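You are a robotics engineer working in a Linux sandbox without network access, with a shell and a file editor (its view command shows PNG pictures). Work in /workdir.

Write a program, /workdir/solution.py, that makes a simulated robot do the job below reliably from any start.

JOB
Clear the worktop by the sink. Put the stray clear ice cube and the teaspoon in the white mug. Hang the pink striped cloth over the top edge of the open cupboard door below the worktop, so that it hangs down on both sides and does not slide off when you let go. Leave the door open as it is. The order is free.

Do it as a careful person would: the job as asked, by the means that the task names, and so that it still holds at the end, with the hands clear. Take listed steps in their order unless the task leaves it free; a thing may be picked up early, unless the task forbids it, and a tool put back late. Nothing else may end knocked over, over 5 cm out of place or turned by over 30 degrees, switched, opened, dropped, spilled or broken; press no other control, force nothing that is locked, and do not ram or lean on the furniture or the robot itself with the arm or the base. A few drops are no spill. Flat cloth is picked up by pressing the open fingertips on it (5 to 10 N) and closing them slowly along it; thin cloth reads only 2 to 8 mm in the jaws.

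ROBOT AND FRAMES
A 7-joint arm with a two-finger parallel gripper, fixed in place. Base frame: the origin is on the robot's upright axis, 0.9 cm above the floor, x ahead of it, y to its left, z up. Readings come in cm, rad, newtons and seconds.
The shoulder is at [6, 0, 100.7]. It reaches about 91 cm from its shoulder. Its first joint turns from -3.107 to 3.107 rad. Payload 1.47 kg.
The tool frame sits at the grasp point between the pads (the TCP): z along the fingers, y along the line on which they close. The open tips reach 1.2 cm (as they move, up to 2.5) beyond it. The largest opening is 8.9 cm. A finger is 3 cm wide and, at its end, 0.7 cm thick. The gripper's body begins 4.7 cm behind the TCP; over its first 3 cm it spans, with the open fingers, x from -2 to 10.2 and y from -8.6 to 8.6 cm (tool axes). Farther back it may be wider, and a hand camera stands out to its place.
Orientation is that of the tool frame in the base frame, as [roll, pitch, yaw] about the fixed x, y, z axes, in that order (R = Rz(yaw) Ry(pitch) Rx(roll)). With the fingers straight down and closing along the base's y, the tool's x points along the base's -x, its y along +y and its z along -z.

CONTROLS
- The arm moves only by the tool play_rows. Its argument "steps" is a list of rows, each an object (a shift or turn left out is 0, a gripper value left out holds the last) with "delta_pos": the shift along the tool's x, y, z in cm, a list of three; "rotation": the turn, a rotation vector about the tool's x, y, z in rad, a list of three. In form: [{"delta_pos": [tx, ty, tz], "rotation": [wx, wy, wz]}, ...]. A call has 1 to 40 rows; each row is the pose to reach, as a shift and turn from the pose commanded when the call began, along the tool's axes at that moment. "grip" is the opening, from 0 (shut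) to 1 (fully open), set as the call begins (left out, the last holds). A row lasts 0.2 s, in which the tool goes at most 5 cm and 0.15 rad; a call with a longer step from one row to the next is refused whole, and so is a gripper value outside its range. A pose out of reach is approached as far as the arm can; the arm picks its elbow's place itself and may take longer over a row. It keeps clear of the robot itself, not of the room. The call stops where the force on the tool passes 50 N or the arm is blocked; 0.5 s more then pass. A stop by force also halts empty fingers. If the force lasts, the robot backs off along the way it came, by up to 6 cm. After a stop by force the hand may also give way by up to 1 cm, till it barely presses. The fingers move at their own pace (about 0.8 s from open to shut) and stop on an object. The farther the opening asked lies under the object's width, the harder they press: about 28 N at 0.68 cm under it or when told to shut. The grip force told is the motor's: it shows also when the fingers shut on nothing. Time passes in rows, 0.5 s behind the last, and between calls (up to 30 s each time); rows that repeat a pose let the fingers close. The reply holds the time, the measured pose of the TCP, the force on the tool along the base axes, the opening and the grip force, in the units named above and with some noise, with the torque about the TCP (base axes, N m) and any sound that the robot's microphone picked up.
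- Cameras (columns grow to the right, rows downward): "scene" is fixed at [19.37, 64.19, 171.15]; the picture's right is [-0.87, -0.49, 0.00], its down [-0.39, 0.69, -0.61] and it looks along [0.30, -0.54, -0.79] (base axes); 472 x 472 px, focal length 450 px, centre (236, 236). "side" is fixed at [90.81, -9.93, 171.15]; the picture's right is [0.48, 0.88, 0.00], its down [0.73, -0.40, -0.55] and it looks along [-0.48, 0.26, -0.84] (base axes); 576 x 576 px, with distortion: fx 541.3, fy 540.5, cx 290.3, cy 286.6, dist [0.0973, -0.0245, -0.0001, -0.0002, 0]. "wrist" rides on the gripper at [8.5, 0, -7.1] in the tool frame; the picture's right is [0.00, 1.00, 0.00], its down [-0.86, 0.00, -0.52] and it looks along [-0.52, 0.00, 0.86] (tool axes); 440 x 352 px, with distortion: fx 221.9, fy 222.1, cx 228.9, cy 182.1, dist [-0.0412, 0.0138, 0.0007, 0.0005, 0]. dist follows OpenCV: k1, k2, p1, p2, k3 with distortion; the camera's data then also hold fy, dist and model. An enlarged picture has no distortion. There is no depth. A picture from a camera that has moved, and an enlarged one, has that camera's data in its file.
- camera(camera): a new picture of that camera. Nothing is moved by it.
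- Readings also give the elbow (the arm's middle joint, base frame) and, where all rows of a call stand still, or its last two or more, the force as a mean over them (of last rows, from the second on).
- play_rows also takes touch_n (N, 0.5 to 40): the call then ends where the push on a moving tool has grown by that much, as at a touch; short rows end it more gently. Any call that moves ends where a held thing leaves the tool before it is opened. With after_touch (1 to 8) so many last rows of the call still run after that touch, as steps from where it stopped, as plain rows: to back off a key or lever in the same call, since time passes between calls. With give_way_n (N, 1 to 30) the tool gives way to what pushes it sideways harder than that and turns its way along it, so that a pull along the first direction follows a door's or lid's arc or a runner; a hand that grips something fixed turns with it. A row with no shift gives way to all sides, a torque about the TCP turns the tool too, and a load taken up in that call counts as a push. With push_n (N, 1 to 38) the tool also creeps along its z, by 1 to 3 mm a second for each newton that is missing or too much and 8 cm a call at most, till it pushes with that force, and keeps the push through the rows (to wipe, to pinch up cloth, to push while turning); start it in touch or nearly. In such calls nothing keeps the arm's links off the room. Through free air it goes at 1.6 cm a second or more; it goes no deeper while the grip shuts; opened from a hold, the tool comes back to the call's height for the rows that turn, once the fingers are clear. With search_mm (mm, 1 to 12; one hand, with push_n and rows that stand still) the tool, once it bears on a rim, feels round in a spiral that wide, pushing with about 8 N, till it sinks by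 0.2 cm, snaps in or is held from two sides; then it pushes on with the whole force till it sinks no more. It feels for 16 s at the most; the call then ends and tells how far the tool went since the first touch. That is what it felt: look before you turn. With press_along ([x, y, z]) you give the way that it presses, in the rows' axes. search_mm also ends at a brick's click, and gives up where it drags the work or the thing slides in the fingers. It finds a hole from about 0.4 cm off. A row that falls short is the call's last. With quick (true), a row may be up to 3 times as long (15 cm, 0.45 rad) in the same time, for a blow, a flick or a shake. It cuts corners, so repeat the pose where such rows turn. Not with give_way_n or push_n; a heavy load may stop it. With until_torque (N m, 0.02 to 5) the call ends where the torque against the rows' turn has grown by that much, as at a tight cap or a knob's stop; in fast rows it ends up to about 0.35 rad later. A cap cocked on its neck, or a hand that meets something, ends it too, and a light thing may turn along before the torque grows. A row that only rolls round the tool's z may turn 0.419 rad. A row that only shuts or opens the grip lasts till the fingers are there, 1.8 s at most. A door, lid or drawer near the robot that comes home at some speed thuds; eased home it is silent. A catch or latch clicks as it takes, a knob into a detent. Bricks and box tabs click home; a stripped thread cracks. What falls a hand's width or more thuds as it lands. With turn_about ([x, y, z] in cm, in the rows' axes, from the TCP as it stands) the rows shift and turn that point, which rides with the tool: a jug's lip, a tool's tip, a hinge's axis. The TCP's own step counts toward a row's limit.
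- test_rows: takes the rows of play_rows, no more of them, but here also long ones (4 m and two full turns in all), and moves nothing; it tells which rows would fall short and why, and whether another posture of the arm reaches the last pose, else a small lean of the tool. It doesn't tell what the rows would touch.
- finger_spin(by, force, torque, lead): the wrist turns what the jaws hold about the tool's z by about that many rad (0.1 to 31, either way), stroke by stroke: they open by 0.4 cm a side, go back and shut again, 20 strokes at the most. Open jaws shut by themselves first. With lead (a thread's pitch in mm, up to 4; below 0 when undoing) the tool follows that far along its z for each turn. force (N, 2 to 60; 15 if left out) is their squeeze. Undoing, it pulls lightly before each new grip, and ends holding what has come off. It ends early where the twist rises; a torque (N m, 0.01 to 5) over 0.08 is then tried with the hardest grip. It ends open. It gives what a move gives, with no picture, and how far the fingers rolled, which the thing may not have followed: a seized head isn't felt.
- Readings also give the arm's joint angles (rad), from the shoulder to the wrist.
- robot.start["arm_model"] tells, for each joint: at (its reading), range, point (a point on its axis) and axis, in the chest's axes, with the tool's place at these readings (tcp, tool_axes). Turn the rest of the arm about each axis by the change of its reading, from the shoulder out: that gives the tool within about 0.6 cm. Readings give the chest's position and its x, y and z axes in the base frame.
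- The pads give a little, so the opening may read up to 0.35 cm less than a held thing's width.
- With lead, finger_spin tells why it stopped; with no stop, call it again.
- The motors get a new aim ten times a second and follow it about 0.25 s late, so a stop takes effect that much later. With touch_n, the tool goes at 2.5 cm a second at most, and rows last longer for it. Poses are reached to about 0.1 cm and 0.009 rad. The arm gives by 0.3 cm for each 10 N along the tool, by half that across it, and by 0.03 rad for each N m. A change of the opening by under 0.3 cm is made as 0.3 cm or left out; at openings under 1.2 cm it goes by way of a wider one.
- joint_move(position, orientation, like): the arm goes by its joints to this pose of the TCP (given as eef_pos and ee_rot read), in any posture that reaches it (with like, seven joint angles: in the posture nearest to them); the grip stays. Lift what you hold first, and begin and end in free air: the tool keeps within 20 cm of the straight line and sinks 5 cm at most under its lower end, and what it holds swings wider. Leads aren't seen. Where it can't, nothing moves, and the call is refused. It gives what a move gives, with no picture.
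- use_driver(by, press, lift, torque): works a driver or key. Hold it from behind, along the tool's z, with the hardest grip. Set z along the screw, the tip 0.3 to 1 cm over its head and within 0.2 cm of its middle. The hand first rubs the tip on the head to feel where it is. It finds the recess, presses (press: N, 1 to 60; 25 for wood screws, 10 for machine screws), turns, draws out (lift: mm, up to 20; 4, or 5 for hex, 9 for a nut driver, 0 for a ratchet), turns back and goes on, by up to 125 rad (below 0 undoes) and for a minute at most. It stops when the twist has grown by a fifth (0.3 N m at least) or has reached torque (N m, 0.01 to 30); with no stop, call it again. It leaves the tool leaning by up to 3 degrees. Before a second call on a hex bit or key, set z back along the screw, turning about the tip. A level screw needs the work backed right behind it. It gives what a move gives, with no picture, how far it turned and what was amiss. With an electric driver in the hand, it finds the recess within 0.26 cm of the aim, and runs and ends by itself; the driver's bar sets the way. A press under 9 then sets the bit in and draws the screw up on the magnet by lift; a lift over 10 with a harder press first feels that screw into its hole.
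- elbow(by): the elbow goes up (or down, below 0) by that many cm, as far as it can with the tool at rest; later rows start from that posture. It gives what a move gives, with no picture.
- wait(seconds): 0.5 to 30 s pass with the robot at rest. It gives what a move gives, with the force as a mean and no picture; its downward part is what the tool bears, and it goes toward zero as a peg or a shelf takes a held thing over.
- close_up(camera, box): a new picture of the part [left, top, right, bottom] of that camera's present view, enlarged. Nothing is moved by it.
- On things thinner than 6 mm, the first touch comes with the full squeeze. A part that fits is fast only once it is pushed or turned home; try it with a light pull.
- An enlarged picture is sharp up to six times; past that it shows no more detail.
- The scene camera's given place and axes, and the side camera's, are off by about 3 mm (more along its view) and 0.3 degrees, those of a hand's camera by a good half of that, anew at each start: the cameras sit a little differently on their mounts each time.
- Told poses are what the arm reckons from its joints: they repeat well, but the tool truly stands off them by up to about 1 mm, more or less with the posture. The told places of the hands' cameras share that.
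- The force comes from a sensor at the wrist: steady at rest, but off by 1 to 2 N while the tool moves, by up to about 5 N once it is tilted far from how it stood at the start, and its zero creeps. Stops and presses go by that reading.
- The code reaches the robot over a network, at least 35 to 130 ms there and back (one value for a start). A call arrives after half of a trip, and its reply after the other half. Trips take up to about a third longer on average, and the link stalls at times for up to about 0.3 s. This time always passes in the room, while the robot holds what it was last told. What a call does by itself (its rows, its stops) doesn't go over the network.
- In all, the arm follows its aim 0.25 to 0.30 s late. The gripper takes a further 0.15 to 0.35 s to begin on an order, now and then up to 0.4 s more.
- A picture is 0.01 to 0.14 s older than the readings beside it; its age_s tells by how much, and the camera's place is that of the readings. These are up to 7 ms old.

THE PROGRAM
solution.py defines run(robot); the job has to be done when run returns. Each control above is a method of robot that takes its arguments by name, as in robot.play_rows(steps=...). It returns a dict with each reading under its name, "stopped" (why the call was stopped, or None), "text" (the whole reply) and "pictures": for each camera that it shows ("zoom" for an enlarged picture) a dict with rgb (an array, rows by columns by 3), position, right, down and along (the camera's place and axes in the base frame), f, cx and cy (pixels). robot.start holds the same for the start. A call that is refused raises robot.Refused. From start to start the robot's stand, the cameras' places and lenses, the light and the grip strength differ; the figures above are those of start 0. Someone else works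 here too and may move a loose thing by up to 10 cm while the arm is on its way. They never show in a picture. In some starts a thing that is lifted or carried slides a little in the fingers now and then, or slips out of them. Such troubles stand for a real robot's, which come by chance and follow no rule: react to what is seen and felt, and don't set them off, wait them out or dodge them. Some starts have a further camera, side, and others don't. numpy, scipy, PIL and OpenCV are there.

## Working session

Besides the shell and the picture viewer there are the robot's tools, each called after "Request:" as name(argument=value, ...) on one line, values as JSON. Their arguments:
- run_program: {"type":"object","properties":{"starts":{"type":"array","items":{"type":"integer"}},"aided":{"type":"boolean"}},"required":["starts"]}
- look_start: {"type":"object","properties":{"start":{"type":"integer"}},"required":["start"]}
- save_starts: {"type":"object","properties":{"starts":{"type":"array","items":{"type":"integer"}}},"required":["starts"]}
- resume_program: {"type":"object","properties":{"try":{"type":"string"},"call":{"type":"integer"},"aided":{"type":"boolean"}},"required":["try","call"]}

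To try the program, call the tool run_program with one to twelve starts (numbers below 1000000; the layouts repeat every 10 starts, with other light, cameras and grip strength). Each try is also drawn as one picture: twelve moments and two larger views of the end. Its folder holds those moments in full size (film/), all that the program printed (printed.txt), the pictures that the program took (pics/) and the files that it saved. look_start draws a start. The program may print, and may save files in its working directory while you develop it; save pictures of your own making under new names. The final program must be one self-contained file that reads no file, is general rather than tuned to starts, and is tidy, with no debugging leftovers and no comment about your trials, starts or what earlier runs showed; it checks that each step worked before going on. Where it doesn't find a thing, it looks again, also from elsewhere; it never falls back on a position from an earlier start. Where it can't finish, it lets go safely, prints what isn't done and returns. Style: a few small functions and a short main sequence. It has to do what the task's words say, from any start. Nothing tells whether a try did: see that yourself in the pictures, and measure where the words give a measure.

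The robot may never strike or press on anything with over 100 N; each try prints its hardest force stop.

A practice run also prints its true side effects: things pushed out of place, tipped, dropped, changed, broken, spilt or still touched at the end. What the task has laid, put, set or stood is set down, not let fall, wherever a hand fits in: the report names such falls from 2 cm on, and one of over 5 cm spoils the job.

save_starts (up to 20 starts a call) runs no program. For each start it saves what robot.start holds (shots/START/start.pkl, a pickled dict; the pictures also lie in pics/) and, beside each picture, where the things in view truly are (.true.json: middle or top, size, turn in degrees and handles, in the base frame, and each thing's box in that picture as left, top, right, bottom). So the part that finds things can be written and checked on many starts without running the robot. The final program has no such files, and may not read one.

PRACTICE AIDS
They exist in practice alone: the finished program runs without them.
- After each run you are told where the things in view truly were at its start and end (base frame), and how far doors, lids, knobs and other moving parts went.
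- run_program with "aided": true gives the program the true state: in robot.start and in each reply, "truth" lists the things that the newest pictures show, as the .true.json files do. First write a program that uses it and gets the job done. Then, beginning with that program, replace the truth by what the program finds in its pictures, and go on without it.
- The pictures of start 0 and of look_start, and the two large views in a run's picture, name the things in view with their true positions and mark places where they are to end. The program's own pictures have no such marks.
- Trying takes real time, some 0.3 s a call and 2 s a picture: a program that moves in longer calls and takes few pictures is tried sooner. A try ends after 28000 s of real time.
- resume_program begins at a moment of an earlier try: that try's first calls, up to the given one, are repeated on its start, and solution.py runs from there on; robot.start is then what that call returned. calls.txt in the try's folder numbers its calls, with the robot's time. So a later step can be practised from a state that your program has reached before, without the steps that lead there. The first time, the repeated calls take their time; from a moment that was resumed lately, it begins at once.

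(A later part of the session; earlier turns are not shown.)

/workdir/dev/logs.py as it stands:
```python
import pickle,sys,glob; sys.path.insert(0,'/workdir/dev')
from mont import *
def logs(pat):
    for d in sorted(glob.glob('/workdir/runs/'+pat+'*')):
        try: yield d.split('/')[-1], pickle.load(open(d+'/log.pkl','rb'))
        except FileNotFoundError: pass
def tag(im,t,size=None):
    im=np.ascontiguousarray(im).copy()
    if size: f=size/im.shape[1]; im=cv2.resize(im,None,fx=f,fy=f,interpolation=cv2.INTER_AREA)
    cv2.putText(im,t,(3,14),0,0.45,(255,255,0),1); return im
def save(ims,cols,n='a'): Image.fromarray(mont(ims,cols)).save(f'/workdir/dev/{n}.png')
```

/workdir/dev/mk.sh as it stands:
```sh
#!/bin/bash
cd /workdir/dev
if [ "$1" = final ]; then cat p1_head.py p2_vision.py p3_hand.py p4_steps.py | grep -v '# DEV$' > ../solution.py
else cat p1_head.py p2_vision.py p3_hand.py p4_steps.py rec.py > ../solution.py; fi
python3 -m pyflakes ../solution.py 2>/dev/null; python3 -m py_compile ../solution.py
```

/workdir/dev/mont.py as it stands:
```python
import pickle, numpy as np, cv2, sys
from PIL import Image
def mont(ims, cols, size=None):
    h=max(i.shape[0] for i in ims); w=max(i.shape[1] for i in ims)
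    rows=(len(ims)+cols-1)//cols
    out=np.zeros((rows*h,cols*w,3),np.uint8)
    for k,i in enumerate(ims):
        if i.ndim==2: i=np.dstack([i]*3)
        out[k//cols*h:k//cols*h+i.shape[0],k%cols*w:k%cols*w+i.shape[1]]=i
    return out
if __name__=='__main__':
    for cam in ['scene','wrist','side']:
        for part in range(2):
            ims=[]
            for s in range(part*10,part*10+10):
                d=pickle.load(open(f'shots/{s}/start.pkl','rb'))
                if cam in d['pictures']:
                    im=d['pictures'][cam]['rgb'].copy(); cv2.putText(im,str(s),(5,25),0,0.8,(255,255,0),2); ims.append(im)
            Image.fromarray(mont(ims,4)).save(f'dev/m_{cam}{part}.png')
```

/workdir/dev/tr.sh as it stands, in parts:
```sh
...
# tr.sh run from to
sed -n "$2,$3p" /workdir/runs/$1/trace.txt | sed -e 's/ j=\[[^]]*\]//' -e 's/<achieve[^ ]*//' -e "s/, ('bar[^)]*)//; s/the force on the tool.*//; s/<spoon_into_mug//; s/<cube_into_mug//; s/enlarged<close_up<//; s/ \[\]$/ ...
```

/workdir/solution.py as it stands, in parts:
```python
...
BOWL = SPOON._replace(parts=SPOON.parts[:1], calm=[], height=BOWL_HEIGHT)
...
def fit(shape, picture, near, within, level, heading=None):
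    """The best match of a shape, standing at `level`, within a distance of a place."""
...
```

```bash
cd /workdir; wc -l runs/015_start64/trace.txt; grep -n "" runs/015_start64/trace.txt | grep -v "survey" | sed -e 's/ j=\[[^]]*\]//' -e 's/<achieve[^ ]*//' -e "s/, ('bar[^)]*)//; s/the force on the tool.*//; s/<spoon_into_mug//; s/enlarged<close_up<//; s/ \[\]$//; s/np.float64//" -e 's/\(\.[0-9][0-9]\)[0-9]\{4,\}/\1/' | cut -c1-230 | head -75
```

```text
169 runs/015_start64/trace.txt
1:3.4 unwind<__init__ {} p=[48.36, 1.94, 131.61] r=[-3.138, -0.546, 0.0] w=8.89 F=[1.2, -2.6, 0.0] 
2:pic 0 picture<__init__ [('ice', [67.1, 9.7, 92.7], -5.0, 0), ('mug', [58.6, 28.3, 96.1], 85.0, 0), ('tea', [55.2, 10.7, 92.1], -5.0, 0)]
3:5.5 unwind<__init__ {} p=[48.44, 21.86, 131.63] r=[-3.14, -0.543, -0.003] w=8.89 F=[1.4, -2.4, -0.1] 
4:pic 1 picture<__init__ [('ice', [67.1, 9.7, 92.7], -5.0, 0), ('mug', [58.6, 28.3, 96.1], 85.0, 0), ('tea', [55.2, 10.7, 92.1], -5.0, 0)]
13:18.2 move<look_closely<find<look_into_mug {'grip': 1} p=[55.26, 24.64, 111.11] r=[3.138, -0.538, 0.466] w=8.89 F=[1.8, -1.9, -0.3] 
14:pic 9 look_closely<find<look_into_mug [('ice', [67.1, 9.7, 92.7], -5.0, 0), ('mug', [58.6, 28.3, 96.1], 85.0, 0), ('tea', [55.2, 10.7, 92.1], -5.0, 0)]
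15:20.5 move<look_closely<find<take_spoon {'grip': 1} p=[51.9, 9.92, 111.01] r=[-3.14, -0.543, 0.22] w=8.89 F=[1.6, -1.9, 0.1] 
16:pic 10 look_closely<find<take_spoon [('ice', [67.1, 9.7, 92.7], -5.0, 0), ('mug', [58.6, 28.3, 96.1], 85.0, 0), ('tea', [55.2, 10.7, 92.1], -5.0, 0)]
17:23.5 move<feel_down<touch_down<take_spoon {'grip': 0.29} p=[52.31, 10.94, 106.56] r=[-3.133, -0.841, -0.096] w=2.6 F=[1.7, -3.9, 0.4] 
18:28.5 move<feel_down<touch_down<take_spoon {'touch_n': 4} p=[52.33, 10.88, 95.53] r=[3.138, -0.838, -0.086] w=2.6 F=[1.7, -3.8, 0.2] 
19:31.5 move<feel_down<touch_down<take_spoon {'touch_n': 3} p=[52.3, 10.89, 94.18] r=[3.138, -0.838, -0.086] w=2.6 F=[1.5, -4.0, 0.9] stopped in row 12: 
20:32.9 grip<hold<take_spoon {'grip': 0.0} p=[52.3, 10.89, 94.18] r=[3.138, -0.838, -0.086] w=0.77 F=[1.6, -3.7, 0.4] 
21:36.1 move<take_spoon {} p=[52.31, 10.87, 106.55] r=[3.138, -0.836, -0.086] w=0.77 F=[1.7, -3.8, 0.2] 
22:40.9 move {} p=[59.26, 11.48, 113.16] r=[3.136, 0.421, -2.332] w=0.73 F=[1.5, -1.1, -0.6] 
23:pic 11 check_spoon_held [('ice', [67.1, 9.7, 92.7], -5.0, 0), ('mug', [58.6, 28.3, 96.1], 85.0, 0), ('tea', [60.1, 12.5, 109.8], -134.0, 76)]
24:45.9 move<set_down<withdraw {} p=[52.33, 10.95, 113.22] r=[3.135, -0.845, -0.089] w=0.73 F=[1.6, -3.5, 0.2] 
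25:53.9 move<set_down<withdraw {'touch_n': 4} p=[52.23, 10.81, 95.58] r=[3.131, -0.836, -0.08] w=0.73 F=[1.6, -3.8, -0.1] 
26:56.5 move<set_down<withdraw {'touch_n': 2} p=[52.24, 10.83, 94.31] r=[-3.14, -0.84, -0.089] w=0.73 F=[1.4, -4.0, 1.7] 
27:57.6 grip<let_go<set_down<withdraw {'grip': 0.30} p=[52.31, 10.9, 94.23] r=[-3.14, -0.84, -0.089] w=2.73 F=[1.7, -4.0, 0.3] 
28:59.5 move<rise<withdraw {} p=[52.32, 10.88, 110.43] r=[-3.14, -0.838, -0.089] w=2.73 F=[1.6, -3.7, 0.3] 
29:61.4 unwind<withdraw {} p=[48.38, 11.93, 131.69] r=[3.14, -0.548, 0.002] w=2.73 F=[1.2, -2.3, 0.4] 
30:63.8 move<look_closely<find<look_into_mug<spoon_is_in {'grip': 1} p=[55.17, 24.79, 111.0] r=[-3.135, -0.536, 0.457] w=8.89 F=[1.6, -2.0, -0.2] 
31:pic 12 look_closely<find<look_into_mug [('ice', [67.1, 9.7, 92.7], -5.0, 0), ('mug', [58.6, 28.3, 96.1], 85.0, 0), ('tea', [55.0, 10.8, 92.1], -5.0, 0)]
32:65.7 unwind<withdraw {} p=[48.43, 11.96, 131.63] r=[3.14, -0.546, -0.002] w=8.89 F=[1.3, -2.6, -0.2] 
33:68.1 move<look_closely<find<look_into_mug {'grip': 1} p=[55.18, 24.74, 111.07] r=[-3.134, -0.539, 0.466] w=8.89 F=[1.5, -1.6, -0.1] 
34:pic 13 look_closely<find<look_into_mug [('ice', [67.1, 9.7, 92.7], -5.0, 0), ('mug', [58.6, 28.3, 96.1], 85.0, 0), ('tea', [55.0, 10.8, 92.1], -5.0, 0)]
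35:70.3 move<look_closely<find<take_spoon {'grip': 1} p=[51.67, 9.92, 111.0] r=[-3.142, -0.544, 0.21] w=8.89 F=[1.5, -2.1, -0.2] 
36:pic 14 look_closely<find<take_spoon [('ice', [67.1, 9.7, 92.7], -5.0, 0), ('mug', [58.6, 28.3, 96.1], 85.0, 0), ('tea', [55.0, 10.8, 92.1], -5.0, 0)]
37:73.4 move<feel_down<touch_down<take_spoon {'grip': 0.29} p=[52.15, 10.89, 106.64] r=[-3.14, -0.838, -0.087] w=2.6 F=[1.6, -3.5, 0.7] 
38:78.6 move<feel_down<touch_down<take_spoon {'touch_n': 4} p=[52.19, 10.95, 95.55] r=[-3.14, -0.836, -0.086] w=2.6 F=[1.6, -3.8, 0.5] 
39:81.4 move<feel_down<touch_down<take_spoon {'touch_n': 3} p=[52.16, 10.95, 94.22] r=[3.131, -0.84, -0.077] w=2.6 F=[1.2, -3.7, 1.1] stopped in row 11: 
40:82.8 grip<hold<take_spoon {'grip': 0.0} p=[52.16, 10.94, 94.22] r=[3.131, -0.84, -0.077] w=0.73 F=[1.4, -3.9, 0.4] 
41:85.2 move<take_spoon {} p=[52.18, 10.84, 106.65] r=[3.133, -0.838, -0.079] w=0.73 F=[1.7, -3.7, 0.0] 
42:90.0 move {} p=[59.12, 11.48, 113.26] r=[-3.136, 0.424, -2.337] w=0.68 F=[1.4, -0.8, -0.4] 
43:pic 15 check_spoon_held [('ice', [67.1, 9.7, 92.7], -5.0, 0), ('mug', [58.6, 28.3, 96.1], 85.0, 0), ('tea', [60.1, 12.7, 110.5], -133.0, 77)]
44:95.1 move<set_down<withdraw {} p=[52.14, 10.92, 113.28] r=[3.135, -0.836, -0.078] w=0.68 F=[1.5, -3.6, -0.2] 
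45:102.9 move<set_down<withdraw {'touch_n': 4} p=[52.12, 10.94, 95.63] r=[3.124, -0.838, -0.07] w=0.68 F=[1.6, -3.9, 0.2] 
46:105.5 move<set_down<withdraw {'touch_n': 2} p=[52.16, 10.97, 94.36] r=[3.138, -0.841, -0.08] w=0.68 F=[1.3, -3.7, 2.0] 
47:106.9 grip<let_go<set_down<withdraw {'grip': 0.30} p=[52.14, 10.94, 94.31] r=[3.138, -0.841, -0.08] w=2.68 F=[1.7, -3.7, 0.4] 
48:108.7 move<rise<withdraw {} p=[52.11, 10.97, 110.42] r=[3.138, -0.84, -0.082] w=2.68 F=[1.6, -3.7, 0.1] 
49:110.7 unwind<withdraw {} p=[48.37, 11.99, 131.65] r=[3.14, -0.545, -0.002] w=2.68 F=[1.4, -2.1, 0.1] 
50:113.1 move<look_closely<find<look_into_mug<spoon_is_in {'grip': 1} p=[55.26, 24.77, 111.16] r=[3.138, -0.543, 0.471] w=8.89 F=[1.4, -2.1, 0.2] 
51:pic 16 look_closely<find<look_into_mug [('ice', [67.1, 9.7, 92.7], -5.0, 0), ('mug', [58.6, 28.3, 96.1], 85.0, 0), ('tea', [54.3, 10.9, 92.1], -5.0, 0)]
52:115.2 unwind<withdraw {} p=[48.4, 11.91, 131.69] r=[3.141, -0.541, 0.002] w=8.89 F=[1.2, -2.5, 0.3] 
53:117.6 move<look_closely<find<look_into_mug {'grip': 1} p=[55.32, 24.64, 111.05] r=[-3.14, -0.543, 0.463] w=8.89 F=[2.0, -1.8, -0.1] 
54:pic 17 look_closely<find<look_into_mug [('ice', [67.1, 9.7, 92.7], -5.0, 0), ('mug', [58.6, 28.3, 96.1], 85.0, 0), ('tea', [54.3, 10.9, 92.1], -5.0, 0)]
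55:119.8 move<look_closely<find<take_spoon {'grip': 1} p=[51.57, 9.9, 111.0] r=[-3.138, -0.544, 0.209] w=8.89 F=[1.2, -2.0, -0.1] 
56:pic 18 look_closely<find<take_spoon [('ice', [67.1, 9.7, 92.7], -5.0, 0), ('mug', [58.6, 28.3, 96.1], 85.0, 0), ('tea', [54.3, 10.9, 92.1], -5.0, 0)]
57:122.7 move<feel_down<touch_down<take_spoon {'grip': 0.29} p=[51.42, 10.97, 106.66] r=[3.136, -0.838, -0.065] w=2.6 F=[1.9, -3.7, 0.1] 
58:127.9 move<feel_down<touch_down<take_spoon {'touch_n': 4} p=[51.41, 11.04, 95.66] r=[3.136, -0.838, -0.065] w=2.6 F=[1.6, -3.5, 0.7] 
59:131.0 move<feel_down<touch_down<take_spoon {'touch_n': 3} p=[51.41, 11.01, 94.2] r=[3.138, -0.838, -0.066] w=2.6 F=[1.4, -3.7, 1.1] stopped in row 12: 
60:132.4 grip<hold<take_spoon {'grip': 0.0} p=[51.4, 11.01, 94.2] r=[3.138, -0.836, -0.066] w=0.77 F=[1.9, -3.6, 0.7] 
61:134.8 move<take_spoon {} p=[51.33, 10.96, 106.64] r=[3.138, -0.836, -0.066] w=0.73 F=[1.6, -3.5, 0.4] 
62:139.6 move {} p=[58.41, 11.53, 113.29] r=[-3.14, 0.426, -2.325] w=0.73 F=[1.4, -0.9, -0.4] 
63:pic 19 check_spoon_held [('ice', [67.1, 9.7, 92.7], -5.0, 0), ('mug', [58.6, 28.3, 96.1], 85.0, 0), ('tea', [59.3, 12.7, 110.1], -133.0, 78)]
64:144.6 move<set_down<withdraw {} p=[51.36, 11.1, 113.23] r=[3.14, -0.836, -0.071] w=0.73 F=[1.8, -3.6, 0.0] 
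65:152.4 move<set_down<withdraw {'touch_n': 4} p=[51.46, 10.95, 95.61] r=[3.14, -0.834, -0.066] w=0.73 F=[1.7, -3.5, 0.1] 
66:155.1 move<set_down<withdraw {'touch_n': 2} p=[51.44, 11.02, 94.34] r=[3.141, -0.844, -0.067] w=0.73 F=[1.8, -3.7, 1.6] 
67:156.4 grip<let_go<set_down<withdraw {'grip': 0.30} p=[51.42, 10.98, 94.24] r=[3.141, -0.844, -0.067] w=2.68 F=[1.7, -3.7, 0.4] 
68:158.2 move<rise<withdraw {} p=[51.41, 11.07, 110.5] r=[-3.14, -0.843, -0.068] w=2.73 F=[1.8, -3.6, 0.2] 
69:160.2 unwind<withdraw {} p=[48.42, 11.98, 131.65] r=[3.138, -0.544, -0.002] w=2.73 F=[1.4, -2.3, 0.0] 
70:162.6 move<look_closely<find<look_into_mug<spoon_is_in {'grip': 1} p=[55.17, 24.76, 111.12] r=[3.14, -0.545, 0.468] w=8.89 F=[1.4, -1.9, 0.2] 
71:pic 20 look_closely<find<look_into_mug [('ice', [67.1, 9.7, 92.7], -5.0, 0), ('mug', [58.6, 28.3, 96.1], 85.0, 0), ('tea', [53.9, 10.9, 92.1], -4.0, 5)]
72:164.5 unwind<withdraw {} p=[48.41, 11.92, 131.67] r=[3.14, -0.545, -0.004] w=8.84 F=[1.3, -2.3, -0.2] 
73:166.9 move<look_closely<find<look_into_mug {'grip': 1} p=[55.1, 24.83, 111.07] r=[3.14, -0.545, 0.47] w=8.89 F=[1.4, -1.9, 0.0] 
74:pic 21 look_closely<find<look_into_mug [('ice', [67.1, 9.7, 92.7], -5.0, 0), ('mug', [58.6, 28.3, 96.1], 85.0, 0), ('tea', [53.9, 10.9, 92.1], -4.0, 5)]
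75:169.1 move<look_closely<find<take_spoon {'grip': 1} p=[50.98, 9.98, 110.97] r=[-3.136, -0.541, 0.22] w=8.84 F=[1.8, -1.8, -0.2] 
76:pic 22 look_closely<find<take_spoon [('ice', [67.1, 9.7, 92.7], -5.0, 0), ('mug', [58.6, 28.3, 96.1], 85.0, 0), ('tea', [53.9, 10.9, 92.1], -4.0, 5)]
77:172.6 move<feel_down<touch_down<take_spoon {'grip': 0.29} p=[51.08, 10.97, 106.6] r=[3.133, -0.834, -0.066] w=2.6 F=[1.5, -3.9, 0.2] 
78:177.8 move<feel_down<touch_down<take_spoon {'touch_n': 4} p=[51.06, 11.01, 95.61] r=[-3.136, -0.838, -0.077] w=2.6 F=[1.7, -3.7, 0.4] 
79:180.7 move<feel_down<touch_down<take_spoon {'touch_n': 3} p=[51.03, 11.02, 94.16] r=[-3.136, -0.838, -0.077] w=2.6 F=[1.8, -3.8, 0.7] stopped in row 12: 
80:181.9 grip<hold<take_spoon {'grip': 0.0} p=[51.03, 11.02, 94.16] r=[-3.136, -0.838, -0.077] w=0.77 F=[2.0, -3.8, 0.4] 
81:184.3 move<take_spoon {} p=[51.01, 11.07, 106.63] r=[-3.136, -0.838, -0.077] w=0.77 F=[1.7, -3.8, -0.1] 
82:189.1 move {} p=[58.06, 11.62, 113.19] r=[-3.138, 0.419, -2.321] w=0.77 F=[1.7, -1.0, -0.5] 
83:pic 23 check_spoon_held [('ice', [67.1, 9.7, 92.7], -5.0, 0), ('mug', [58.6, 28.3, 96.1], 85.0, 0), ('tea', [58.8, 12.5, 109.8], -131.0, 72)]
```

```bash
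cd /workdir/dev; python3 -c "
from logs import *
for n,L in logs('015_start64'):
    ims=[tag(e['pic']['rgb'],f'{i} '+e['who'].replace('enlarged<close_up<','')[:22],330) for i,e in enumerate(L) if 'check_spoon' in e['who'] or 'take_spoon' in e['who'] and 'survey' not in e['who']]
    print(len(ims)); save(ims[:16],4)
"
```

```text
16
```

View /workdir/dev/a.png

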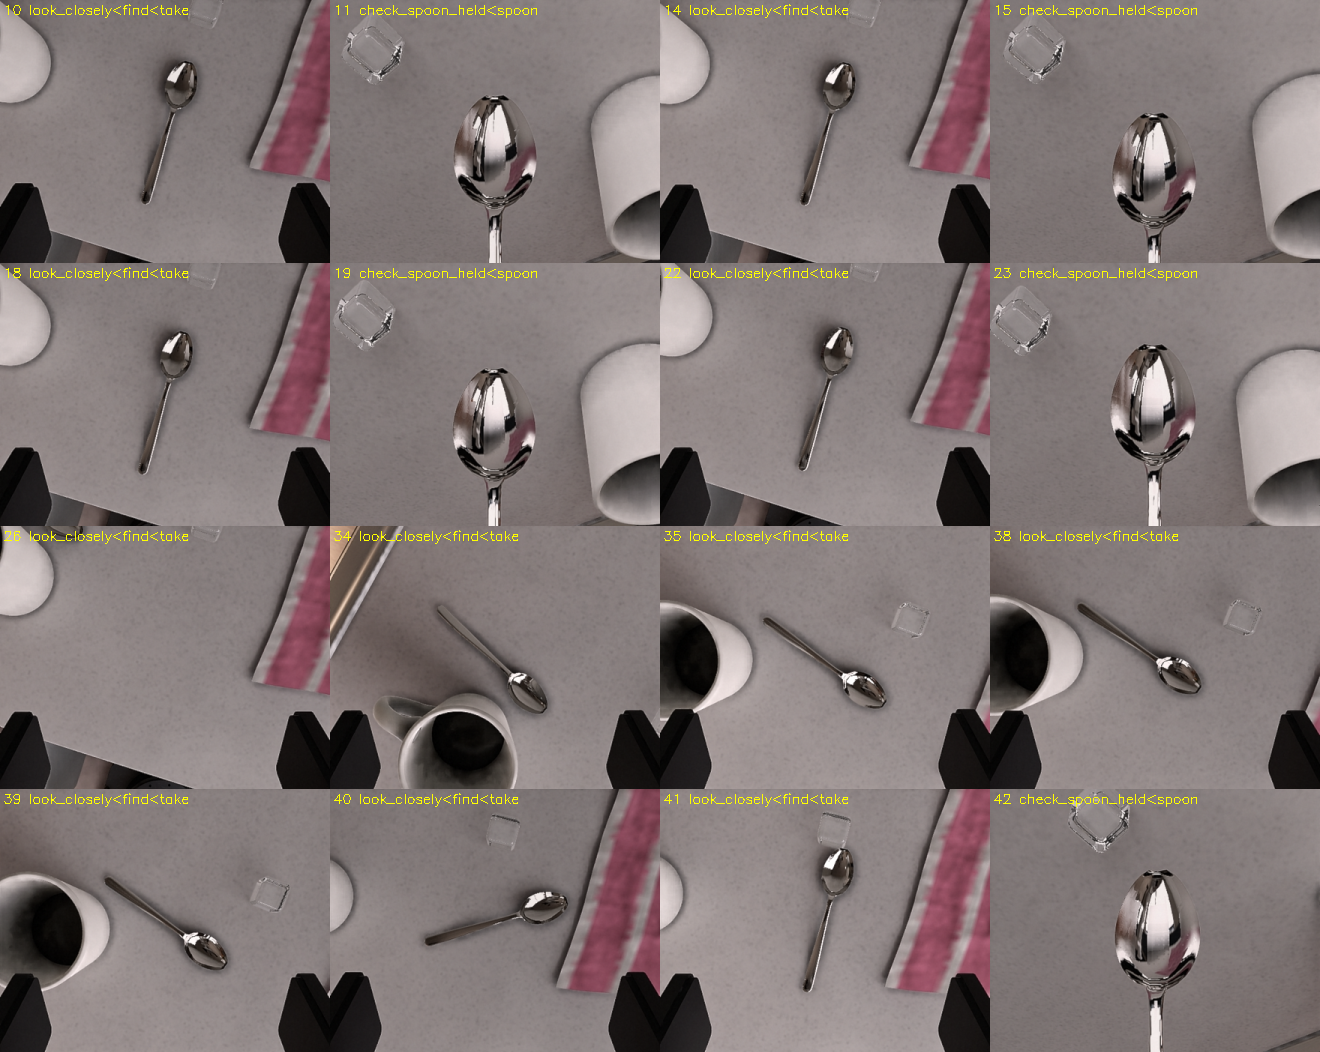

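```bash
cd /workdir/dev; cat inhand.py; ./mk.sh final; cat > held.py <<'E'
from logs import *
import sys,re; sys.path.insert(0,'/workdir')
import solution as S, numpy as np
from scipy.spatial.transform import Rotation
for n,L in logs('01'):
    tr=open(f'/workdir/runs/{n}/trace.txt').read().split('\n')
    for i,e in enumerate(L):
        if 'check_spoon' not in e['who']: continue
        k=[j for j,l in enumerate(tr) if l.startswith(f'pic {i} ')][0]
        h=[l for l in tr[:k] if 'grip<hold' in l][-1]
        p=np.array(eval(re.search(r' p=(\[[^]]*\])',h).group(1))); r=eval(re.search(r' r=(\[[^]]*\])',h).group(1))
        A0=Rotation.from_euler('xyz',r).as_matrix(); A=Rotation.from_euler('xyz',e['rot']).as_matrix(); P=np.array(e['p'])
        pic=dict(e['pic'])
        pic['position']=p+A0@A.T@(np.array(pic['position'])-P)
        for key in('right','down','along'): pic[key]=A0@A.T@np.array(pic[key])
        prev=L[i-1]
        t=[v for k_,v in prev['truth'].items() if k_.startswith('tea')][0]
        m=[v for k_,v in prev['truth'].items() if k_.startswith('mug')][0]
        level=m['centre'][2]-4.7
        sp=S.fit(S.SPOON,prev['pic'],complex(*t['centre'][:2]),2.0,level)
        out=[]
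        for c in (8,4,2.5):
            seen=S.fit(S.BOWL._replace(contrast=c),pic,sp.place,4.0,level,sp.heading)
            out.append(f'{seen.score:.2f} {(seen.place-sp.place)/sp.heading:.1f}')
        tt=[v for k_,v in e['truth'].items() if k_.startswith('tea')][0]
        print(n,i,' | '.join(out),'tilt',tt.get('tilt'),'w',e['width'])
E
python3 held.py
```

```text
import sys,time; sys.path.insert(0,'/workdir/dev')
from logs import *
exec(open('/workdir/dev/p1_head.py').read())
for pre in sys.argv[1:]:
  for n,L in logs(pre):
    out=n[-4:]
    for e in L:
        if e['p'] is None: continue
        R=Rotation.from_euler('xyz',e['rot']).as_matrix(); T=e['truth']
        if 'hover_over_mug<cube' in e['who'] and 'ice cube' in e['now']:
            out+=' cube %s'%np.round(R.T@(np.array(T['ice cube']['centre'])-e['p']),1)
        if 'spoon_into' in e['who'] and e['width'] and .3<e['width']<1.2 and 'teaspoon' in e['now']:
            t=T['teaspoon']; out+=' | spoon %s %s w%.2f'%(np.round(R.T@(np.array(t['centre'])-e['p']),1),t['tilt'],e['width'])
    print(out)
011_start40 16 0.54 -0.2-0.1j | 0.62 -0.2-0.1j | 0.65 -0.2-0.1j tilt 72 w 0.76
011_start41 20 0.54 -0.1-0.3j | 0.63 -0.1-0.3j | 0.66 -0.1-0.3j tilt 74 w 0.71
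011_start42 16 0.47 -0.1+0.1j | 0.56 -0.0+0.1j | 0.60 -0.0+0.1j tilt 72 w 0.73
011_start43 16 0.48 0.1+0.1j | 0.57 0.1+0.1j | 0.62 0.1+0.1j tilt 73 w 0.77
011_start45 16 0.64 -0.1-0.1j | 0.75 -0.1-0.1j | 0.79 -0.1-0.1j tilt 72 w 0.72
011_start47 16 0.45 0.2-0.3j | 0.54 0.2-0.3j | 0.58 0.2-0.3j tilt 72 w 0.72
012_start50 19 0.45 0.1-0.0j | 0.54 0.1-0.0j | 0.58 0.1-0.0j tilt 72 w 0.72
012_start52 27 0.50 -0.1+0.1j | 0.58 -0.0-0.0j | 0.62 -0.0-0.0j tilt 73 w 0.72
012_start54 19 0.57 -0.1+0.0j | 0.66 -0.1+0.0j | 0.70 -0.1+0.0j tilt 73 w 0.78
012_start55 23 0.64 0.0+0.1j | 0.69 0.0+0.1j | 0.71 0.0+0.1j tilt 72 w 0.77
012_start56 33 0.27 -1.8-3.1j | 0.35 -1.8-3.4j | 0.40 -1.8-3.4j tilt 100 w 0.27
012_start56 37 0.53 -0.2-0.2j | 0.59 -0.2-0.2j | 0.62 -0.2-0.2j tilt 74 w 0.75
012_start57 34 0.60 -0.3-0.1j | 0.67 -0.3-0.3j | 0.70 -0.3-0.3j tilt 73 w 0.7
013_start50 53 0.52 -0.3+0.1j | 0.66 -0.3+0.1j | 0.72 -0.3+0.1j tilt 105 w 0.8
013_start51 50 0.50 -0.0+0.1j | 0.56 -0.0+0.1j | 0.58 0.0+0.3j tilt 72 w 0.72
013_start52 41 0.55 -0.1+0.2j | 0.62 -0.1+0.2j | 0.65 -0.1+0.2j tilt 74 w 0.72
013_start53 27 0.51 -0.1-0.0j | 0.61 -0.1-0.0j | 0.66 -0.1-0.2j tilt 72 w 0.77
013_start54 49 0.68 -0.1-0.1j | 0.76 -0.1-0.1j | 0.79 -0.1-0.1j tilt 73 w 0.7
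013_start55 38 0.62 -0.5+0.3j | 0.72 -0.5+0.2j | 0.76 -0.5+0.2j tilt 105 w 0.77
013_start56 38 0.39 -0.7-0.2j | 0.49 -0.7-0.2j | 0.55 -0.7-0.2j tilt 105 w 0.81
013_start58 27 0.64 -0.1-0.3j | 0.74 -0.1-0.3j | 0.78 -0.1-0.3j tilt 73 w 0.78
014_start60 11 0.47 -0.0+0.2j | 0.55 -0.0+0.2j | 0.58 -0.0+0.2j tilt 72 w 0.77
014_start61 11 0.54 -0.2-0.0j | 0.67 -0.2-0.0j | 0.72 -0.3-0.1j tilt 73 w 0.76
014_start62 14 0.53 -0.2+0.1j | 0.60 -0.2+0.1j | 0.63 -0.2+0.1j tilt 73 w 0.72
014_start62 39 0.40 -0.4+0.2j | 0.56 -0.5+0.1j | 0.63 -0.5+0.1j tilt 106 w 0.75
014_start63 11 0.56 -0.1+0.2j | 0.67 -0.1+0.2j | 0.71 -0.1+0.2j tilt 73 w 0.76
014_start64 11 0.44 -0.1+0.1j | 0.54 -0.1+0.1j | 0.58 -0.2+0.1j tilt 72 w 0.73
014_start66 11 0.45 -0.2-0.2j | 0.49 -0.2-0.2j | 0.51 -0.2-0.2j tilt 72 w 0.72
014_start66 26 0.56 -0.4-0.3j | 0.62 -0.4-0.4j | 0.65 -0.4-0.4j tilt 72 w 0.72
014_start67 11 0.57 -0.0+0.3j | 0.68 -0.0+0.3j | 0.72 -0.0+0.3j tilt 72 w 0.73
014_start68 11 0.44 -0.8-0.3j | 0.56 -0.7-0.1j | 0.63 -0.7-0.1j tilt 75 w 0.71
015_start60 11 0.45 -0.0+0.2j | 0.54 -0.0+0.3j | 0.58 0.0+0.4j tilt 72 w 0.77
015_start61 18 0.44 -0.6-0.2j | 0.56 -0.6-0.2j | 0.61 -0.6+0.1j tilt 75 w 0.72
015_start61 42 0.36 -0.6+0.3j | 0.51 -0.6+0.3j | 0.57 -0.6+0.3j tilt 105 w 0.79
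015_start63 11 0.50 0.0+0.1j | 0.60 0.0+0.2j | 0.64 0.0+0.2j tilt 72 w 0.76
015_start63 37 0.38 -0.5+0.4j | 0.48 -0.7+0.2j | 0.54 -0.7+0.2j tilt 76 w 0.73
015_start64 11 0.29 -0.4+0.2j | 0.34 -0.4+0.3j | 0.37 -0.7-0.2j tilt 76 w 0.73
015_start64 15 0.28 -0.9+0.2j | 0.33 -0.9+0.3j | 0.35 -0.9+0.3j tilt 77 w 0.68
015_start64 19 0.28 -0.6+0.3j | 0.32 -0.6+0.3j | 0.37 -1.1-0.1j tilt 78 w 0.73
015_start64 23 0.49 -0.1-0.0j | 0.59 -0.1-0.0j | 0.65 -0.1-0.0j tilt 72 w 0.77
015_start64 42 0.44 -0.2+0.1j | 0.53 -0.2+0.1j | 0.57 -0.2+0.1j tilt 72 w 0.77
015_start68 11 0.44 -0.9-0.1j | 0.57 -0.8-0.1j | 0.64 -0.8-0.1j tilt 75 w 0.71
015_start68 39 0.66 -0.2-0.1j | 0.74 -0.2-0.1j | 0.77 -0.2-0.1j tilt 72 w 0.76
015_start69 11 0.58 -0.1-0.0j | 0.69 -0.1-0.2j | 0.74 -0.1-0.2j tilt 72 w 0.77
015_start69 36 0.49 -0.0-0.2j | 0.58 -0.0-0.2j | 0.63 -0.0-0.2j tilt 74 w 0.72
```

```bash
cd /workdir/dev; sed -i 's/for c in (8,4,2.5):/for c in (0,0.6,1.2):/; s/S.fit(S.BOWL._replace(contrast=c),pic,sp.place,4.0,level,sp.heading)/S.fit(S.BOWL,pic,sp.place,4.0,level-c,sp.heading)/' held.py; python3 held.py | awk '$NF<0.5 || $(NF-2)>73'
```

```text
011_start41 20 0.54 -0.1-0.3j | 0.57 0.3-0.2j | 0.60 0.7+0.3j tilt 74 w 0.71
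012_start56 33 0.27 -1.8-3.1j | 0.28 -1.5-3.6j | 0.28 -1.1-3.7j tilt 100 w 0.27
012_start56 37 0.53 -0.2-0.2j | 0.62 0.3-0.1j | 0.58 0.7+0.2j tilt 74 w 0.75
013_start50 53 0.52 -0.3+0.1j | 0.66 0.1-0.1j | 0.53 0.5+0.2j tilt 105 w 0.8
013_start52 41 0.55 -0.1+0.2j | 0.58 0.3+0.1j | 0.54 0.7-0.3j tilt 74 w 0.72
013_start55 38 0.62 -0.5+0.3j | 0.82 -0.1-0.0j | 0.67 0.3+0.3j tilt 105 w 0.77
013_start56 38 0.39 -0.7-0.2j | 0.56 -0.2+0.0j | 0.63 0.1-0.1j tilt 105 w 0.81
014_start62 39 0.40 -0.4+0.2j | 0.50 -0.0-0.0j | 0.45 0.1-0.4j tilt 106 w 0.75
014_start68 11 0.44 -0.8-0.3j | 0.60 -0.4-0.2j | 0.48 0.1+0.3j tilt 75 w 0.71
015_start61 18 0.44 -0.6-0.2j | 0.57 -0.2-0.1j | 0.46 0.2+0.4j tilt 75 w 0.72
015_start61 42 0.36 -0.6+0.3j | 0.54 -0.2+0.2j | 0.60 0.2+0.0j tilt 105 w 0.79
015_start63 37 0.38 -0.5+0.4j | 0.53 -0.3+0.2j | 0.42 0.1+0.6j tilt 76 w 0.73
015_start64 11 0.29 -0.4+0.2j | 0.41 -0.3+0.1j | 0.45 0.1-0.1j tilt 76 w 0.73
015_start64 15 0.28 -0.9+0.2j | 0.38 -0.7+0.3j | 0.46 -0.6+0.0j tilt 77 w 0.68
015_start64 19 0.28 -0.6+0.3j | 0.37 -0.5+0.3j | 0.45 -0.3+0.1j tilt 78 w 0.73
015_start68 11 0.44 -0.9-0.1j | 0.60 -0.5-0.1j | 0.48 -0.0+0.4j tilt 75 w 0.71
015_start69 36 0.49 -0.0-0.2j | 0.65 0.4-0.2j | 0.58 0.8+0.1j tilt 74 w 0.72
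```

```bash
cd /workdir; for s in 61 63 64 68 69; do echo == $s; grep -n "" runs/015_start$s/trace.txt | grep -E "grip<hold|w=0.0[0-9]? |w=-0|take_spoon \[|stopped" | grep -v survey | sed -e 's/ j=\[[^]]*\]//' -e 's/<achieve[^ ]*//' -e "s/, ('bar[^)]*)//; s/the force on the tool.*//; s/<spoon_into_mug//; s/enlarged<close_up<//; s/ \[\]$//; s/np.float64//; s/('ice[^)]*), //; s/ F=\[[^]]*\]//; s/<take_spoon//" -e 's/\(\.[0-9][0-9]\)[0-9]\{4,\}/\1/' | cut -c1-170 ; done | head -120
```

```text
== 61
16:pic 10 look_closely<find [('mug', [57.6, 35.2, 96.3], 89.0, 0), ('tea', [55.4, 17.4, 92.3], -1.0, 0)]
19:30.1 move<feel_down<touch_down {'touch_n': 3} p=[52.35, 17.5, 94.39] r=[3.14, -0.838, -0.018] w=2.64 stopped in row 14: 
20:31.5 grip<hold {'grip': 0.0} p=[52.35, 17.49, 94.39] r=[3.14, -0.838, -0.018] w=0.76 
21:32.9 move {} p=[52.34, 17.51, 100.78] r=[-3.141, -0.838, -0.019] w=0.0 stopped in row 5: the held thing left the tool; the commanded pose is now the measured one
22:34.3 move<rise<withdraw {} p=[52.29, 17.52, 110.66] r=[-3.141, -0.838, -0.019] w=0.0 
23:36.2 unwind<withdraw {} p=[48.45, 12.06, 131.58] r=[-3.136, -0.543, 0.002] w=0.0 
30:pic 13 look_closely<find [('mug', [57.6, 35.2, 96.3], 89.0, 0), ('tea', [54.8, 17.4, 92.3], -1.0, 0)]
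33:57.8 move<feel_down<touch_down {'touch_n': 3} p=[51.79, 17.65, 94.4] r=[-3.136, -0.838, -0.04] w=2.59 stopped in row 12: 
34:59.2 grip<hold {'grip': 0.0} p=[51.79, 17.65, 94.39] r=[-3.136, -0.838, -0.04] w=0.76 
35:61.0 move {} p=[51.81, 17.67, 102.86] r=[-3.135, -0.838, -0.043] w=0.0 stopped in row 7: the held thing left the tool; the commanded pose is now the measured one
36:62.2 move<rise<withdraw {} p=[51.77, 17.64, 110.62] r=[-3.136, -0.838, -0.042] w=0.0 
37:64.1 unwind<withdraw {} p=[48.36, 11.99, 131.62] r=[-3.138, -0.544, 0.001] w=0.0 
44:pic 16 look_closely<find [('mug', [57.6, 35.2, 96.3], 89.0, 0), ('tea', [52.3, 17.3, 92.3], -2.0, 5)]
46:pic 17 look_closely<find [('mug', [57.6, 35.2, 96.3], 89.0, 0), ('tea', [52.3, 17.3, 92.3], -2.0, 5)]
49:90.7 move<feel_down<touch_down {'touch_n': 3} p=[49.27, 17.56, 94.39] r=[3.142, -0.841, -0.052] w=2.59 stopped in row 12: 
50:92.3 grip<hold {'grip': 0.0} p=[49.27, 17.55, 94.39] r=[3.142, -0.841, -0.052] w=0.76 
56:105.2 hover_over_mug {'grip': 0} p=[57.03, 26.34, 113.34] r=[3.138, 0.419, -2.196] w=0.0 
57:108.5 unwind<withdraw {} p=[48.44, 12.07, 131.56] r=[3.141, -0.541, 0.003] w=0.0 
64:pic 21 look_closely<find [('mug', [57.6, 35.2, 96.3], 89.0, 0), ('tea', [67.2, 32.3, 92.4], -122.0, 176)]
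74:pic 29 look_closely<find [('mug', [57.6, 35.2, 96.3], 89.0, 0), ('tea', [67.2, 32.3, 92.4], -122.0, 176)]
75:135.8 move<feel_down<draw_out_spoon {'grip': 0.0} p=[65.2, 29.11, 106.83] r=[3.138, -0.264, 0.975] w=0.0 
76:140.5 move<feel_down<draw_out_spoon {'touch_n': 4} p=[65.24, 29.1, 97.7] r=[-3.135, -0.26, 0.97] w=0.0 stopped in row 20: 
77:142.3 move<rise<withdraw {} p=[65.19, 29.07, 110.63] r=[-3.137, -0.262, 0.97] w=0.0 
78:144.8 unwind<withdraw {} p=[48.45, 12.12, 131.56] r=[3.139, -0.541, 0.002] w=0.0 
85:pic 32 look_closely<find [('mug', [57.6, 35.2, 96.3], 89.0, 0), ('tea', [67.2, 32.3, 92.4], -122.0, 176)]
86:160.4 move<feel_down<draw_out_spoon {'grip': 0.0} p=[65.31, 29.06, 106.81] r=[3.138, -0.267, 0.974] w=0.0 
87:165.3 move<feel_down<draw_out_spoon {'touch_n': 4} p=[65.36, 29.1, 97.43] r=[-3.136, -0.256, 0.972] w=0.0 stopped in row 20: 
88:166.9 move<rise<withdraw {} p=[65.23, 29.07, 110.52] r=[-3.136, -0.257, 0.97] w=0.0 
89:168.7 unwind<withdraw {} p=[48.4, 12.01, 131.7] r=[-3.138, -0.544, -0.002] w=0.0 
96:pic 35 look_closely<find [('mug', [57.5, 35.3, 96.3], 89.0, 0), ('tea', [67.2, 32.3, 92.4], -122.0, 176)]
97:184.7 move<feel_down<draw_out_spoon {'grip': 0.0} p=[65.34, 29.02, 106.7] r=[3.14, -0.267, 0.979] w=0.0 
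98:189.3 move<feel_down<draw_out_spoon {'touch_n': 4} p=[65.34, 29.06, 96.77] r=[3.14, -0.256, 0.97] w=0.0 
99:192.1 move<feel_down<draw_out_spoon {'touch_n': 3} p=[65.32, 29.11, 95.6] r=[3.138, -0.256, 0.97] w=0.0 stopped in row 11: 
100:196.7 move<draw_out_spoon {'push_n': 3, 'press_along': [(-0.25), np.float64(-0.003475563567885323), np.float64(0.967404323235695)]} p=[59.6, 18.57, 95.55] r=[3.136, -
101:198.5 move<rise<look_closely<find {} p=[59.59, 18.58, 110.42] r=[3.138, -0.256, 0.97] w=0.0 
103:pic 36 look_closely<find [('mug', [57.4, 35.3, 96.3], 88.0, 0), ('tea', [61.5, 21.9, 92.4], -122.0, 176)]
106:212.0 move<feel_down<touch_down<relay_spoon {'touch_n': 3} p=[62.56, 23.87, 94.51] r=[-3.141, -0.522, 1.051] w=2.52 stopped in row 12: 
107:213.4 grip<hold<relay_spoon {'grip': 0.0} p=[62.56, 23.87, 94.51] r=[-3.141, -0.522, 1.051] w=0.84 
108:215.2 move<rise<set_down<relay_spoon {} p=[62.61, 23.85, 102.25] r=[3.14, -0.522, 1.051] w=0.0 stopped in row 6: the held thing left the tool; the commanded pose is n
109:216.4 move<rise<withdraw {} p=[62.61, 23.85, 110.63] r=[3.141, -0.52, 1.049] w=0.0 
110:218.6 unwind<withdraw {} p=[48.39, 12.02, 131.67] r=[-3.14, -0.543, 0.001] w=0.0 
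117:pic 39 look_closely<find [('mug', [57.4, 35.3, 96.3], 88.0, 0), ('tea', [63.0, 23.8, 92.4], -124.0, 176)]
119:pic 40 look_closely<find [('mug', [57.4, 35.3, 96.3], 88.0, 0), ('tea', [63.0, 23.8, 92.4], -124.0, 176)]
122:244.0 move<feel_down<touch_down<relay_spoon {'touch_n': 3} p=[65.16, 26.09, 94.4] r=[-3.138, -0.258, 0.927] w=2.64 stopped in row 11: 
123:245.4 grip<hold<relay_spoon {'grip': 0.0} p=[65.15, 26.09, 94.4] r=[-3.138, -0.259, 0.917] w=0.89 
131:pic 41 look_closely<find [('mug', [57.4, 35.3, 96.3], 88.0, 0), ('tea', [58.0, 16.0, 92.4], -37.0, 176)]
134:279.1 move<feel_down<touch_down {'touch_n': 3} p=[55.4, 17.88, 94.38] r=[3.14, -0.84, -0.627] w=2.64 stopped in row 13: 
135:280.5 grip<hold {'grip': 0.0} p=[55.4, 17.87, 94.38] r=[3.14, -0.84, -0.627] w=0.79 
142:301.4 move<lower_into_mug {'touch_n': 2} p=[56.66, 32.62, 102.69] r=[-3.138, 0.417, -1.956] w=0.79 stopped in row 30: 
== 63
16:pic 10 look_closely<find [('mug', [57.7, 37.9, 95.7], 93.0, 0), ('tea', [56.5, 20.0, 91.7], 3.0, 0)]
19:31.8 move<feel_down<touch_down {'touch_n': 3} p=[53.55, 19.96, 93.8] r=[-3.14, -0.841, 0.051] w=2.59 stopped in row 14: 
20:33.1 grip<hold {'grip': 0.0} p=[53.55, 19.96, 93.8] r=[-3.14, -0.841, 0.051] w=0.76 
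26:45.9 hover_over_mug {'grip': 0} p=[59.54, 27.61, 112.89] r=[3.14, 0.419, -2.168] w=0.0 
27:49.2 unwind<withdraw {} p=[48.43, 11.98, 131.63] r=[-3.138, -0.541, -0.002] w=0.0 
34:pic 14 look_closely<find [('mug', [57.7, 37.9, 95.7], 93.0, 0), ('tea', [66.7, 37.1, 91.7], -133.0, 18)]
44:pic 22 look_closely<find [('mug', [57.7, 37.9, 95.7], 93.0, 0), ('tea', [66.7, 37.1, 91.7], -133.0, 18)]
45:76.6 move<feel_down<draw_out_spoon {'grip': 0.0} p=[63.38, 32.39, 106.03] r=[3.133, -0.996, 1.579] w=0.0 
46:81.2 move<feel_down<draw_out_spoon {'touch_n': 4} p=[63.3, 32.51, 96.04] r=[-3.129, -0.996, 1.569] w=0.0 
47:84.9 move<feel_down<draw_out_spoon {'touch_n': 3} p=[63.31, 32.44, 94.01] r=[-3.129, -0.996, 1.571] w=0.0 stopped in row 16: 
48:89.5 move<draw_out_spoon {'push_n': 3, 'press_along': [(-0.83), np.float64(0.006845989701296851), np.float64(0.5436207532609925)]} p=[60.7, 20.71, 94.0] r=[-3.14, -0.9
49:91.2 move<rise<look_closely<find {} p=[60.64, 20.77, 109.99] r=[-3.137, -0.99, 1.574] w=0.0 
51:pic 23 look_closely<find [('mug', [57.7, 37.9, 95.7], 93.0, 0), ('tea', [64.0, 25.4, 91.7], -133.0, 18)]
54:105.2 move<feel_down<touch_down<relay_spoon {'touch_n': 3} p=[65.79, 27.59, 93.79] r=[-3.14, -0.259, 0.834] w=2.59 stopped in row 11: 
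55:106.6 grip<hold<relay_spoon {'grip': 0.0} p=[65.76, 27.65, 93.95] r=[3.138, -0.271, 0.836] w=0.27 
56:108.8 move<rise<set_down<relay_spoon {} p=[65.81, 27.77, 104.83] r=[3.138, -0.266, 0.836] w=0.0 stopped in row 9: the held thing left the tool; the commanded pose is n
57:109.7 move<rise<withdraw {} p=[65.77, 27.75, 109.98] r=[3.138, -0.266, 0.834] w=0.0 
58:111.7 unwind<withdraw {} p=[48.37, 11.93, 131.66] r=[3.14, -0.546, 0.0] w=0.0 
65:pic 26 look_closely<find [('mug', [57.7, 37.9, 95.7], 93.0, 0), ('tea', [68.1, 27.8, 91.7], -115.0, 0)]
75:pic 34 look_closely<find [('mug', [57.7, 37.9, 95.7], 93.0, 0), ('tea', [68.1, 27.8, 91.7], -115.0, 0)]
78:148.7 move<feel_down<touch_down<relay_spoon {'touch_n': 3} p=[69.05, 29.81, 93.92] r=[-3.142, -0.518, 1.135] w=2.59 stopped in row 11: 
79:150.1 grip<hold<relay_spoon {'grip': 0.0} p=[69.05, 29.81, 93.91] r=[-3.142, -0.518, 1.135] w=0.76 
83:164.0 move<set_down<relay_spoon {'touch_n': 2} p=[59.27, 21.05, 93.92] r=[-3.141, -0.525, 1.918] w=0.76 stopped in row 10: 
87:pic 35 look_closely<find [('mug', [57.7, 37.9, 95.7], 93.0, 0), ('tea', [60.0, 19.2, 91.7], -70.0, 0)]
90:183.8 move<feel_down<touch_down<relay_spoon {'touch_n': 3} p=[59.31, 21.23, 93.52] r=[3.14, -0.002, -1.223] w=2.57 stopped in row 12: 
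91:185.2 grip<hold<relay_spoon {'grip': 0.0} p=[59.31, 21.23, 93.53] r=[3.14, -0.002, -1.223] w=0.81 
99:pic 36 look_closely<find [('mug', [57.7, 37.9, 95.7], 93.0, 0), ('tea', [60.0, 19.0, 91.7], 2.0, 0)]
102:214.3 move<feel_down<touch_down {'touch_n': 3} p=[57.08, 19.03, 93.8] r=[-3.14, -0.836, 0.037] w=2.57 stopped in row 12: 
103:215.7 grip<hold {'grip': 0.0} p=[57.07, 19.02, 93.8] r=[-3.14, -0.836, 0.037] w=0.76 
110:237.0 move<lower_into_mug {'touch_n': 2} p=[57.5, 35.32, 101.54] r=[-3.14, 0.419, -1.922] w=0.73 stopped in row 34: 
== 64
16:pic 10 look_closely<find [('mug', [58.6, 28.3, 96.1], 85.0, 0), ('tea', [55.2, 10.7, 92.1], -5.0, 0)]
19:31.5 move<feel_down<touch_down {'touch_n': 3} p=[52.3, 10.89, 94.18] r=[3.138, -0.838, -0.086] w=2.6 stopped in row 12: 
20:32.9 grip<hold {'grip': 0.0} p=[52.3, 10.89, 94.18] r=[3.138, -0.838, -0.086] w=0.77 
36:pic 14 look_closely<find [('mug', [58.6, 28.3, 96.1], 85.0, 0), ('tea', [55.0, 10.8, 92.1], -5.0, 0)]
39:81.4 move<feel_down<touch_down {'touch_n': 3} p=[52.16, 10.95, 94.22] r=[3.131, -0.84, -0.077] w=2.6 stopped in row 11: 
40:82.8 grip<hold {'grip': 0.0} p=[52.16, 10.94, 94.22] r=[3.131, -0.84, -0.077] w=0.73 
56:pic 18 look_closely<find [('mug', [58.6, 28.3, 96.1], 85.0, 0), ('tea', [54.3, 10.9, 92.1], -5.0, 0)]
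59:131.0 move<feel_down<touch_down {'touch_n': 3} p=[51.41, 11.01, 94.2] r=[3.138, -0.838, -0.066] w=2.6 stopped in row 12: 
60:132.4 grip<hold {'grip': 0.0} p=[51.4, 11.01, 94.2] r=[3.138, -0.836, -0.066] w=0.77 
76:pic 22 look_closely<find [('mug', [58.6, 28.3, 96.1], 85.0, 0), ('tea', [53.9, 10.9, 92.1], -4.0, 5)]
79:180.7 move<feel_down<touch_down {'touch_n': 3} p=[51.03, 11.02, 94.16] r=[-3.136, -0.838, -0.077] w=2.6 stopped in row 12: 
80:181.9 grip<hold {'grip': 0.0} p=[51.03, 11.02, 94.16] r=[-3.136, -0.838, -0.077] w=0.77 
86:194.6 hover_over_mug {'grip': 0} p=[58.51, 18.91, 113.19] r=[-3.136, 0.419, -2.318] w=0.0 
87:197.8 unwind<withdraw {} p=[48.42, 11.96, 131.6] r=[-3.136, -0.541, -0.002] w=0.0 
94:pic 26 look_closely<find [('mug', [58.6, 28.3, 96.1], 85.0, 0), ('tea', [65.9, 27.5, 92.1], -111.0, 13)]
104:pic 34 look_closely<find [('mug', [58.6, 28.3, 96.1], 85.0, 0), ('tea', [65.9, 27.5, 92.1], -111.0, 13)]
105:223.7 move<feel_down<draw_out_spoon {'grip': 0.0} p=[64.49, 22.37, 106.5] r=[3.135, -0.789, 1.953] w=0.0 
106:228.3 move<feel_down<draw_out_spoon {'touch_n': 4} p=[64.53, 22.34, 96.58] r=[-3.135, -0.791, 1.941] w=0.0 
107:232.1 move<feel_down<draw_out_spoon {'touch_n': 3} p=[64.57, 22.33, 94.66] r=[-3.134, -0.782, 1.941] w=0.0 stopped in row 16: 
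108:236.7 move<draw_out_spoon {'push_n': 3, 'press_along': [(-0.70), np.float64(0.005386978165307588), np.float64(0.7094851074571812)]} p=[60.3, 11.14, 94.61] r=[-3.138, 
109:238.5 move<rise<look_closely<find {} p=[60.29, 11.11, 110.19] r=[-3.136, -0.782, 1.941] w=0.0 
111:pic 35 look_closely<find [('mug', [58.6, 28.3, 96.1], 85.0, 0), ('tea', [61.3, 16.4, 92.1], -109.0, 5)]
114:255.9 move<feel_down<touch_down<relay_spoon {'touch_n': 3} p=[62.06, 18.25, 93.89] r=[3.138, 0.0, -1.901] w=2.53 stopped in row 12: 
115:257.3 grip<hold<relay_spoon {'grip': 0.0} p=[62.06, 18.25, 93.89] r=[3.138, 0.0, -1.901] w=0.79 
116:259.0 move<rise<set_down<relay_spoon {} p=[62.02, 18.26, 101.62] r=[3.138, 0.0, -1.901] w=0.0 stopped in row 6: the held thing left the tool; the commanded pose is no
117:260.2 move<rise<withdraw {} p=[62.04, 18.23, 110.32] r=[3.138, 0.0, -1.901] w=0.0 
118:263.2 unwind<withdraw {} p=[48.42, 11.95, 131.63] r=[-3.138, -0.539, -0.002] w=0.0 
125:pic 38 look_closely<find [('mug', [58.6, 28.3, 96.1], 85.0, 0), ('tea', [61.9, 18.1, 92.1], -109.0, 0)]
127:pic 39 look_closely<find [('mug', [58.6, 28.3, 96.1], 85.0, 0), ('tea', [61.9, 18.1, 92.1], -109.0, 0)]
130:286.2 move<feel_down<touch_down<relay_spoon {'touch_n': 3} p=[62.41, 19.45, 94.21] r=[-3.138, -0.787, 1.239] w=2.55 stopped in row 11: 
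131:287.6 grip<hold<relay_spoon {'grip': 0.0} p=[62.4, 19.45, 94.21] r=[-3.138, -0.787, 1.239] w=0.77 
139:pic 40 look_closely<find [('mug', [58.6, 28.3, 96.1], 85.0, 0), ('tea', [58.9, 9.1, 92.1], -64.0, 0)]
142:319.3 move<feel_down<touch_down<relay_spoon {'touch_n': 3} p=[58.02, 10.93, 93.92] r=[-3.138, 0.003, -1.115] w=2.55 stopped in row 12: 
143:320.7 grip<hold<relay_spoon {'grip': 0.0} p=[58.02, 10.94, 93.93] r=[-3.14, -0.003, -1.115] w=0.79 
151:pic 41 look_closely<find [('mug', [58.6, 28.3, 96.1], 85.0, 0), ('tea', [58.9, 9.1, 92.1], -5.0, 0)]
154:350.4 move<feel_down<touch_down {'touch_n': 3} p=[56.02, 9.27, 94.19] r=[3.141, -0.836, -0.094] w=2.6 stopped in row 12: 
155:351.6 grip<hold {'grip': 0.0} p=[56.01, 9.28, 94.19] r=[3.141, -0.836, -0.093] w=0.77 
162:373.7 move<lower_into_mug {'touch_n': 2} p=[58.08, 25.62, 102.1] r=[-3.141, 0.415, -2.067] w=0.77 stopped in row 32: 
```

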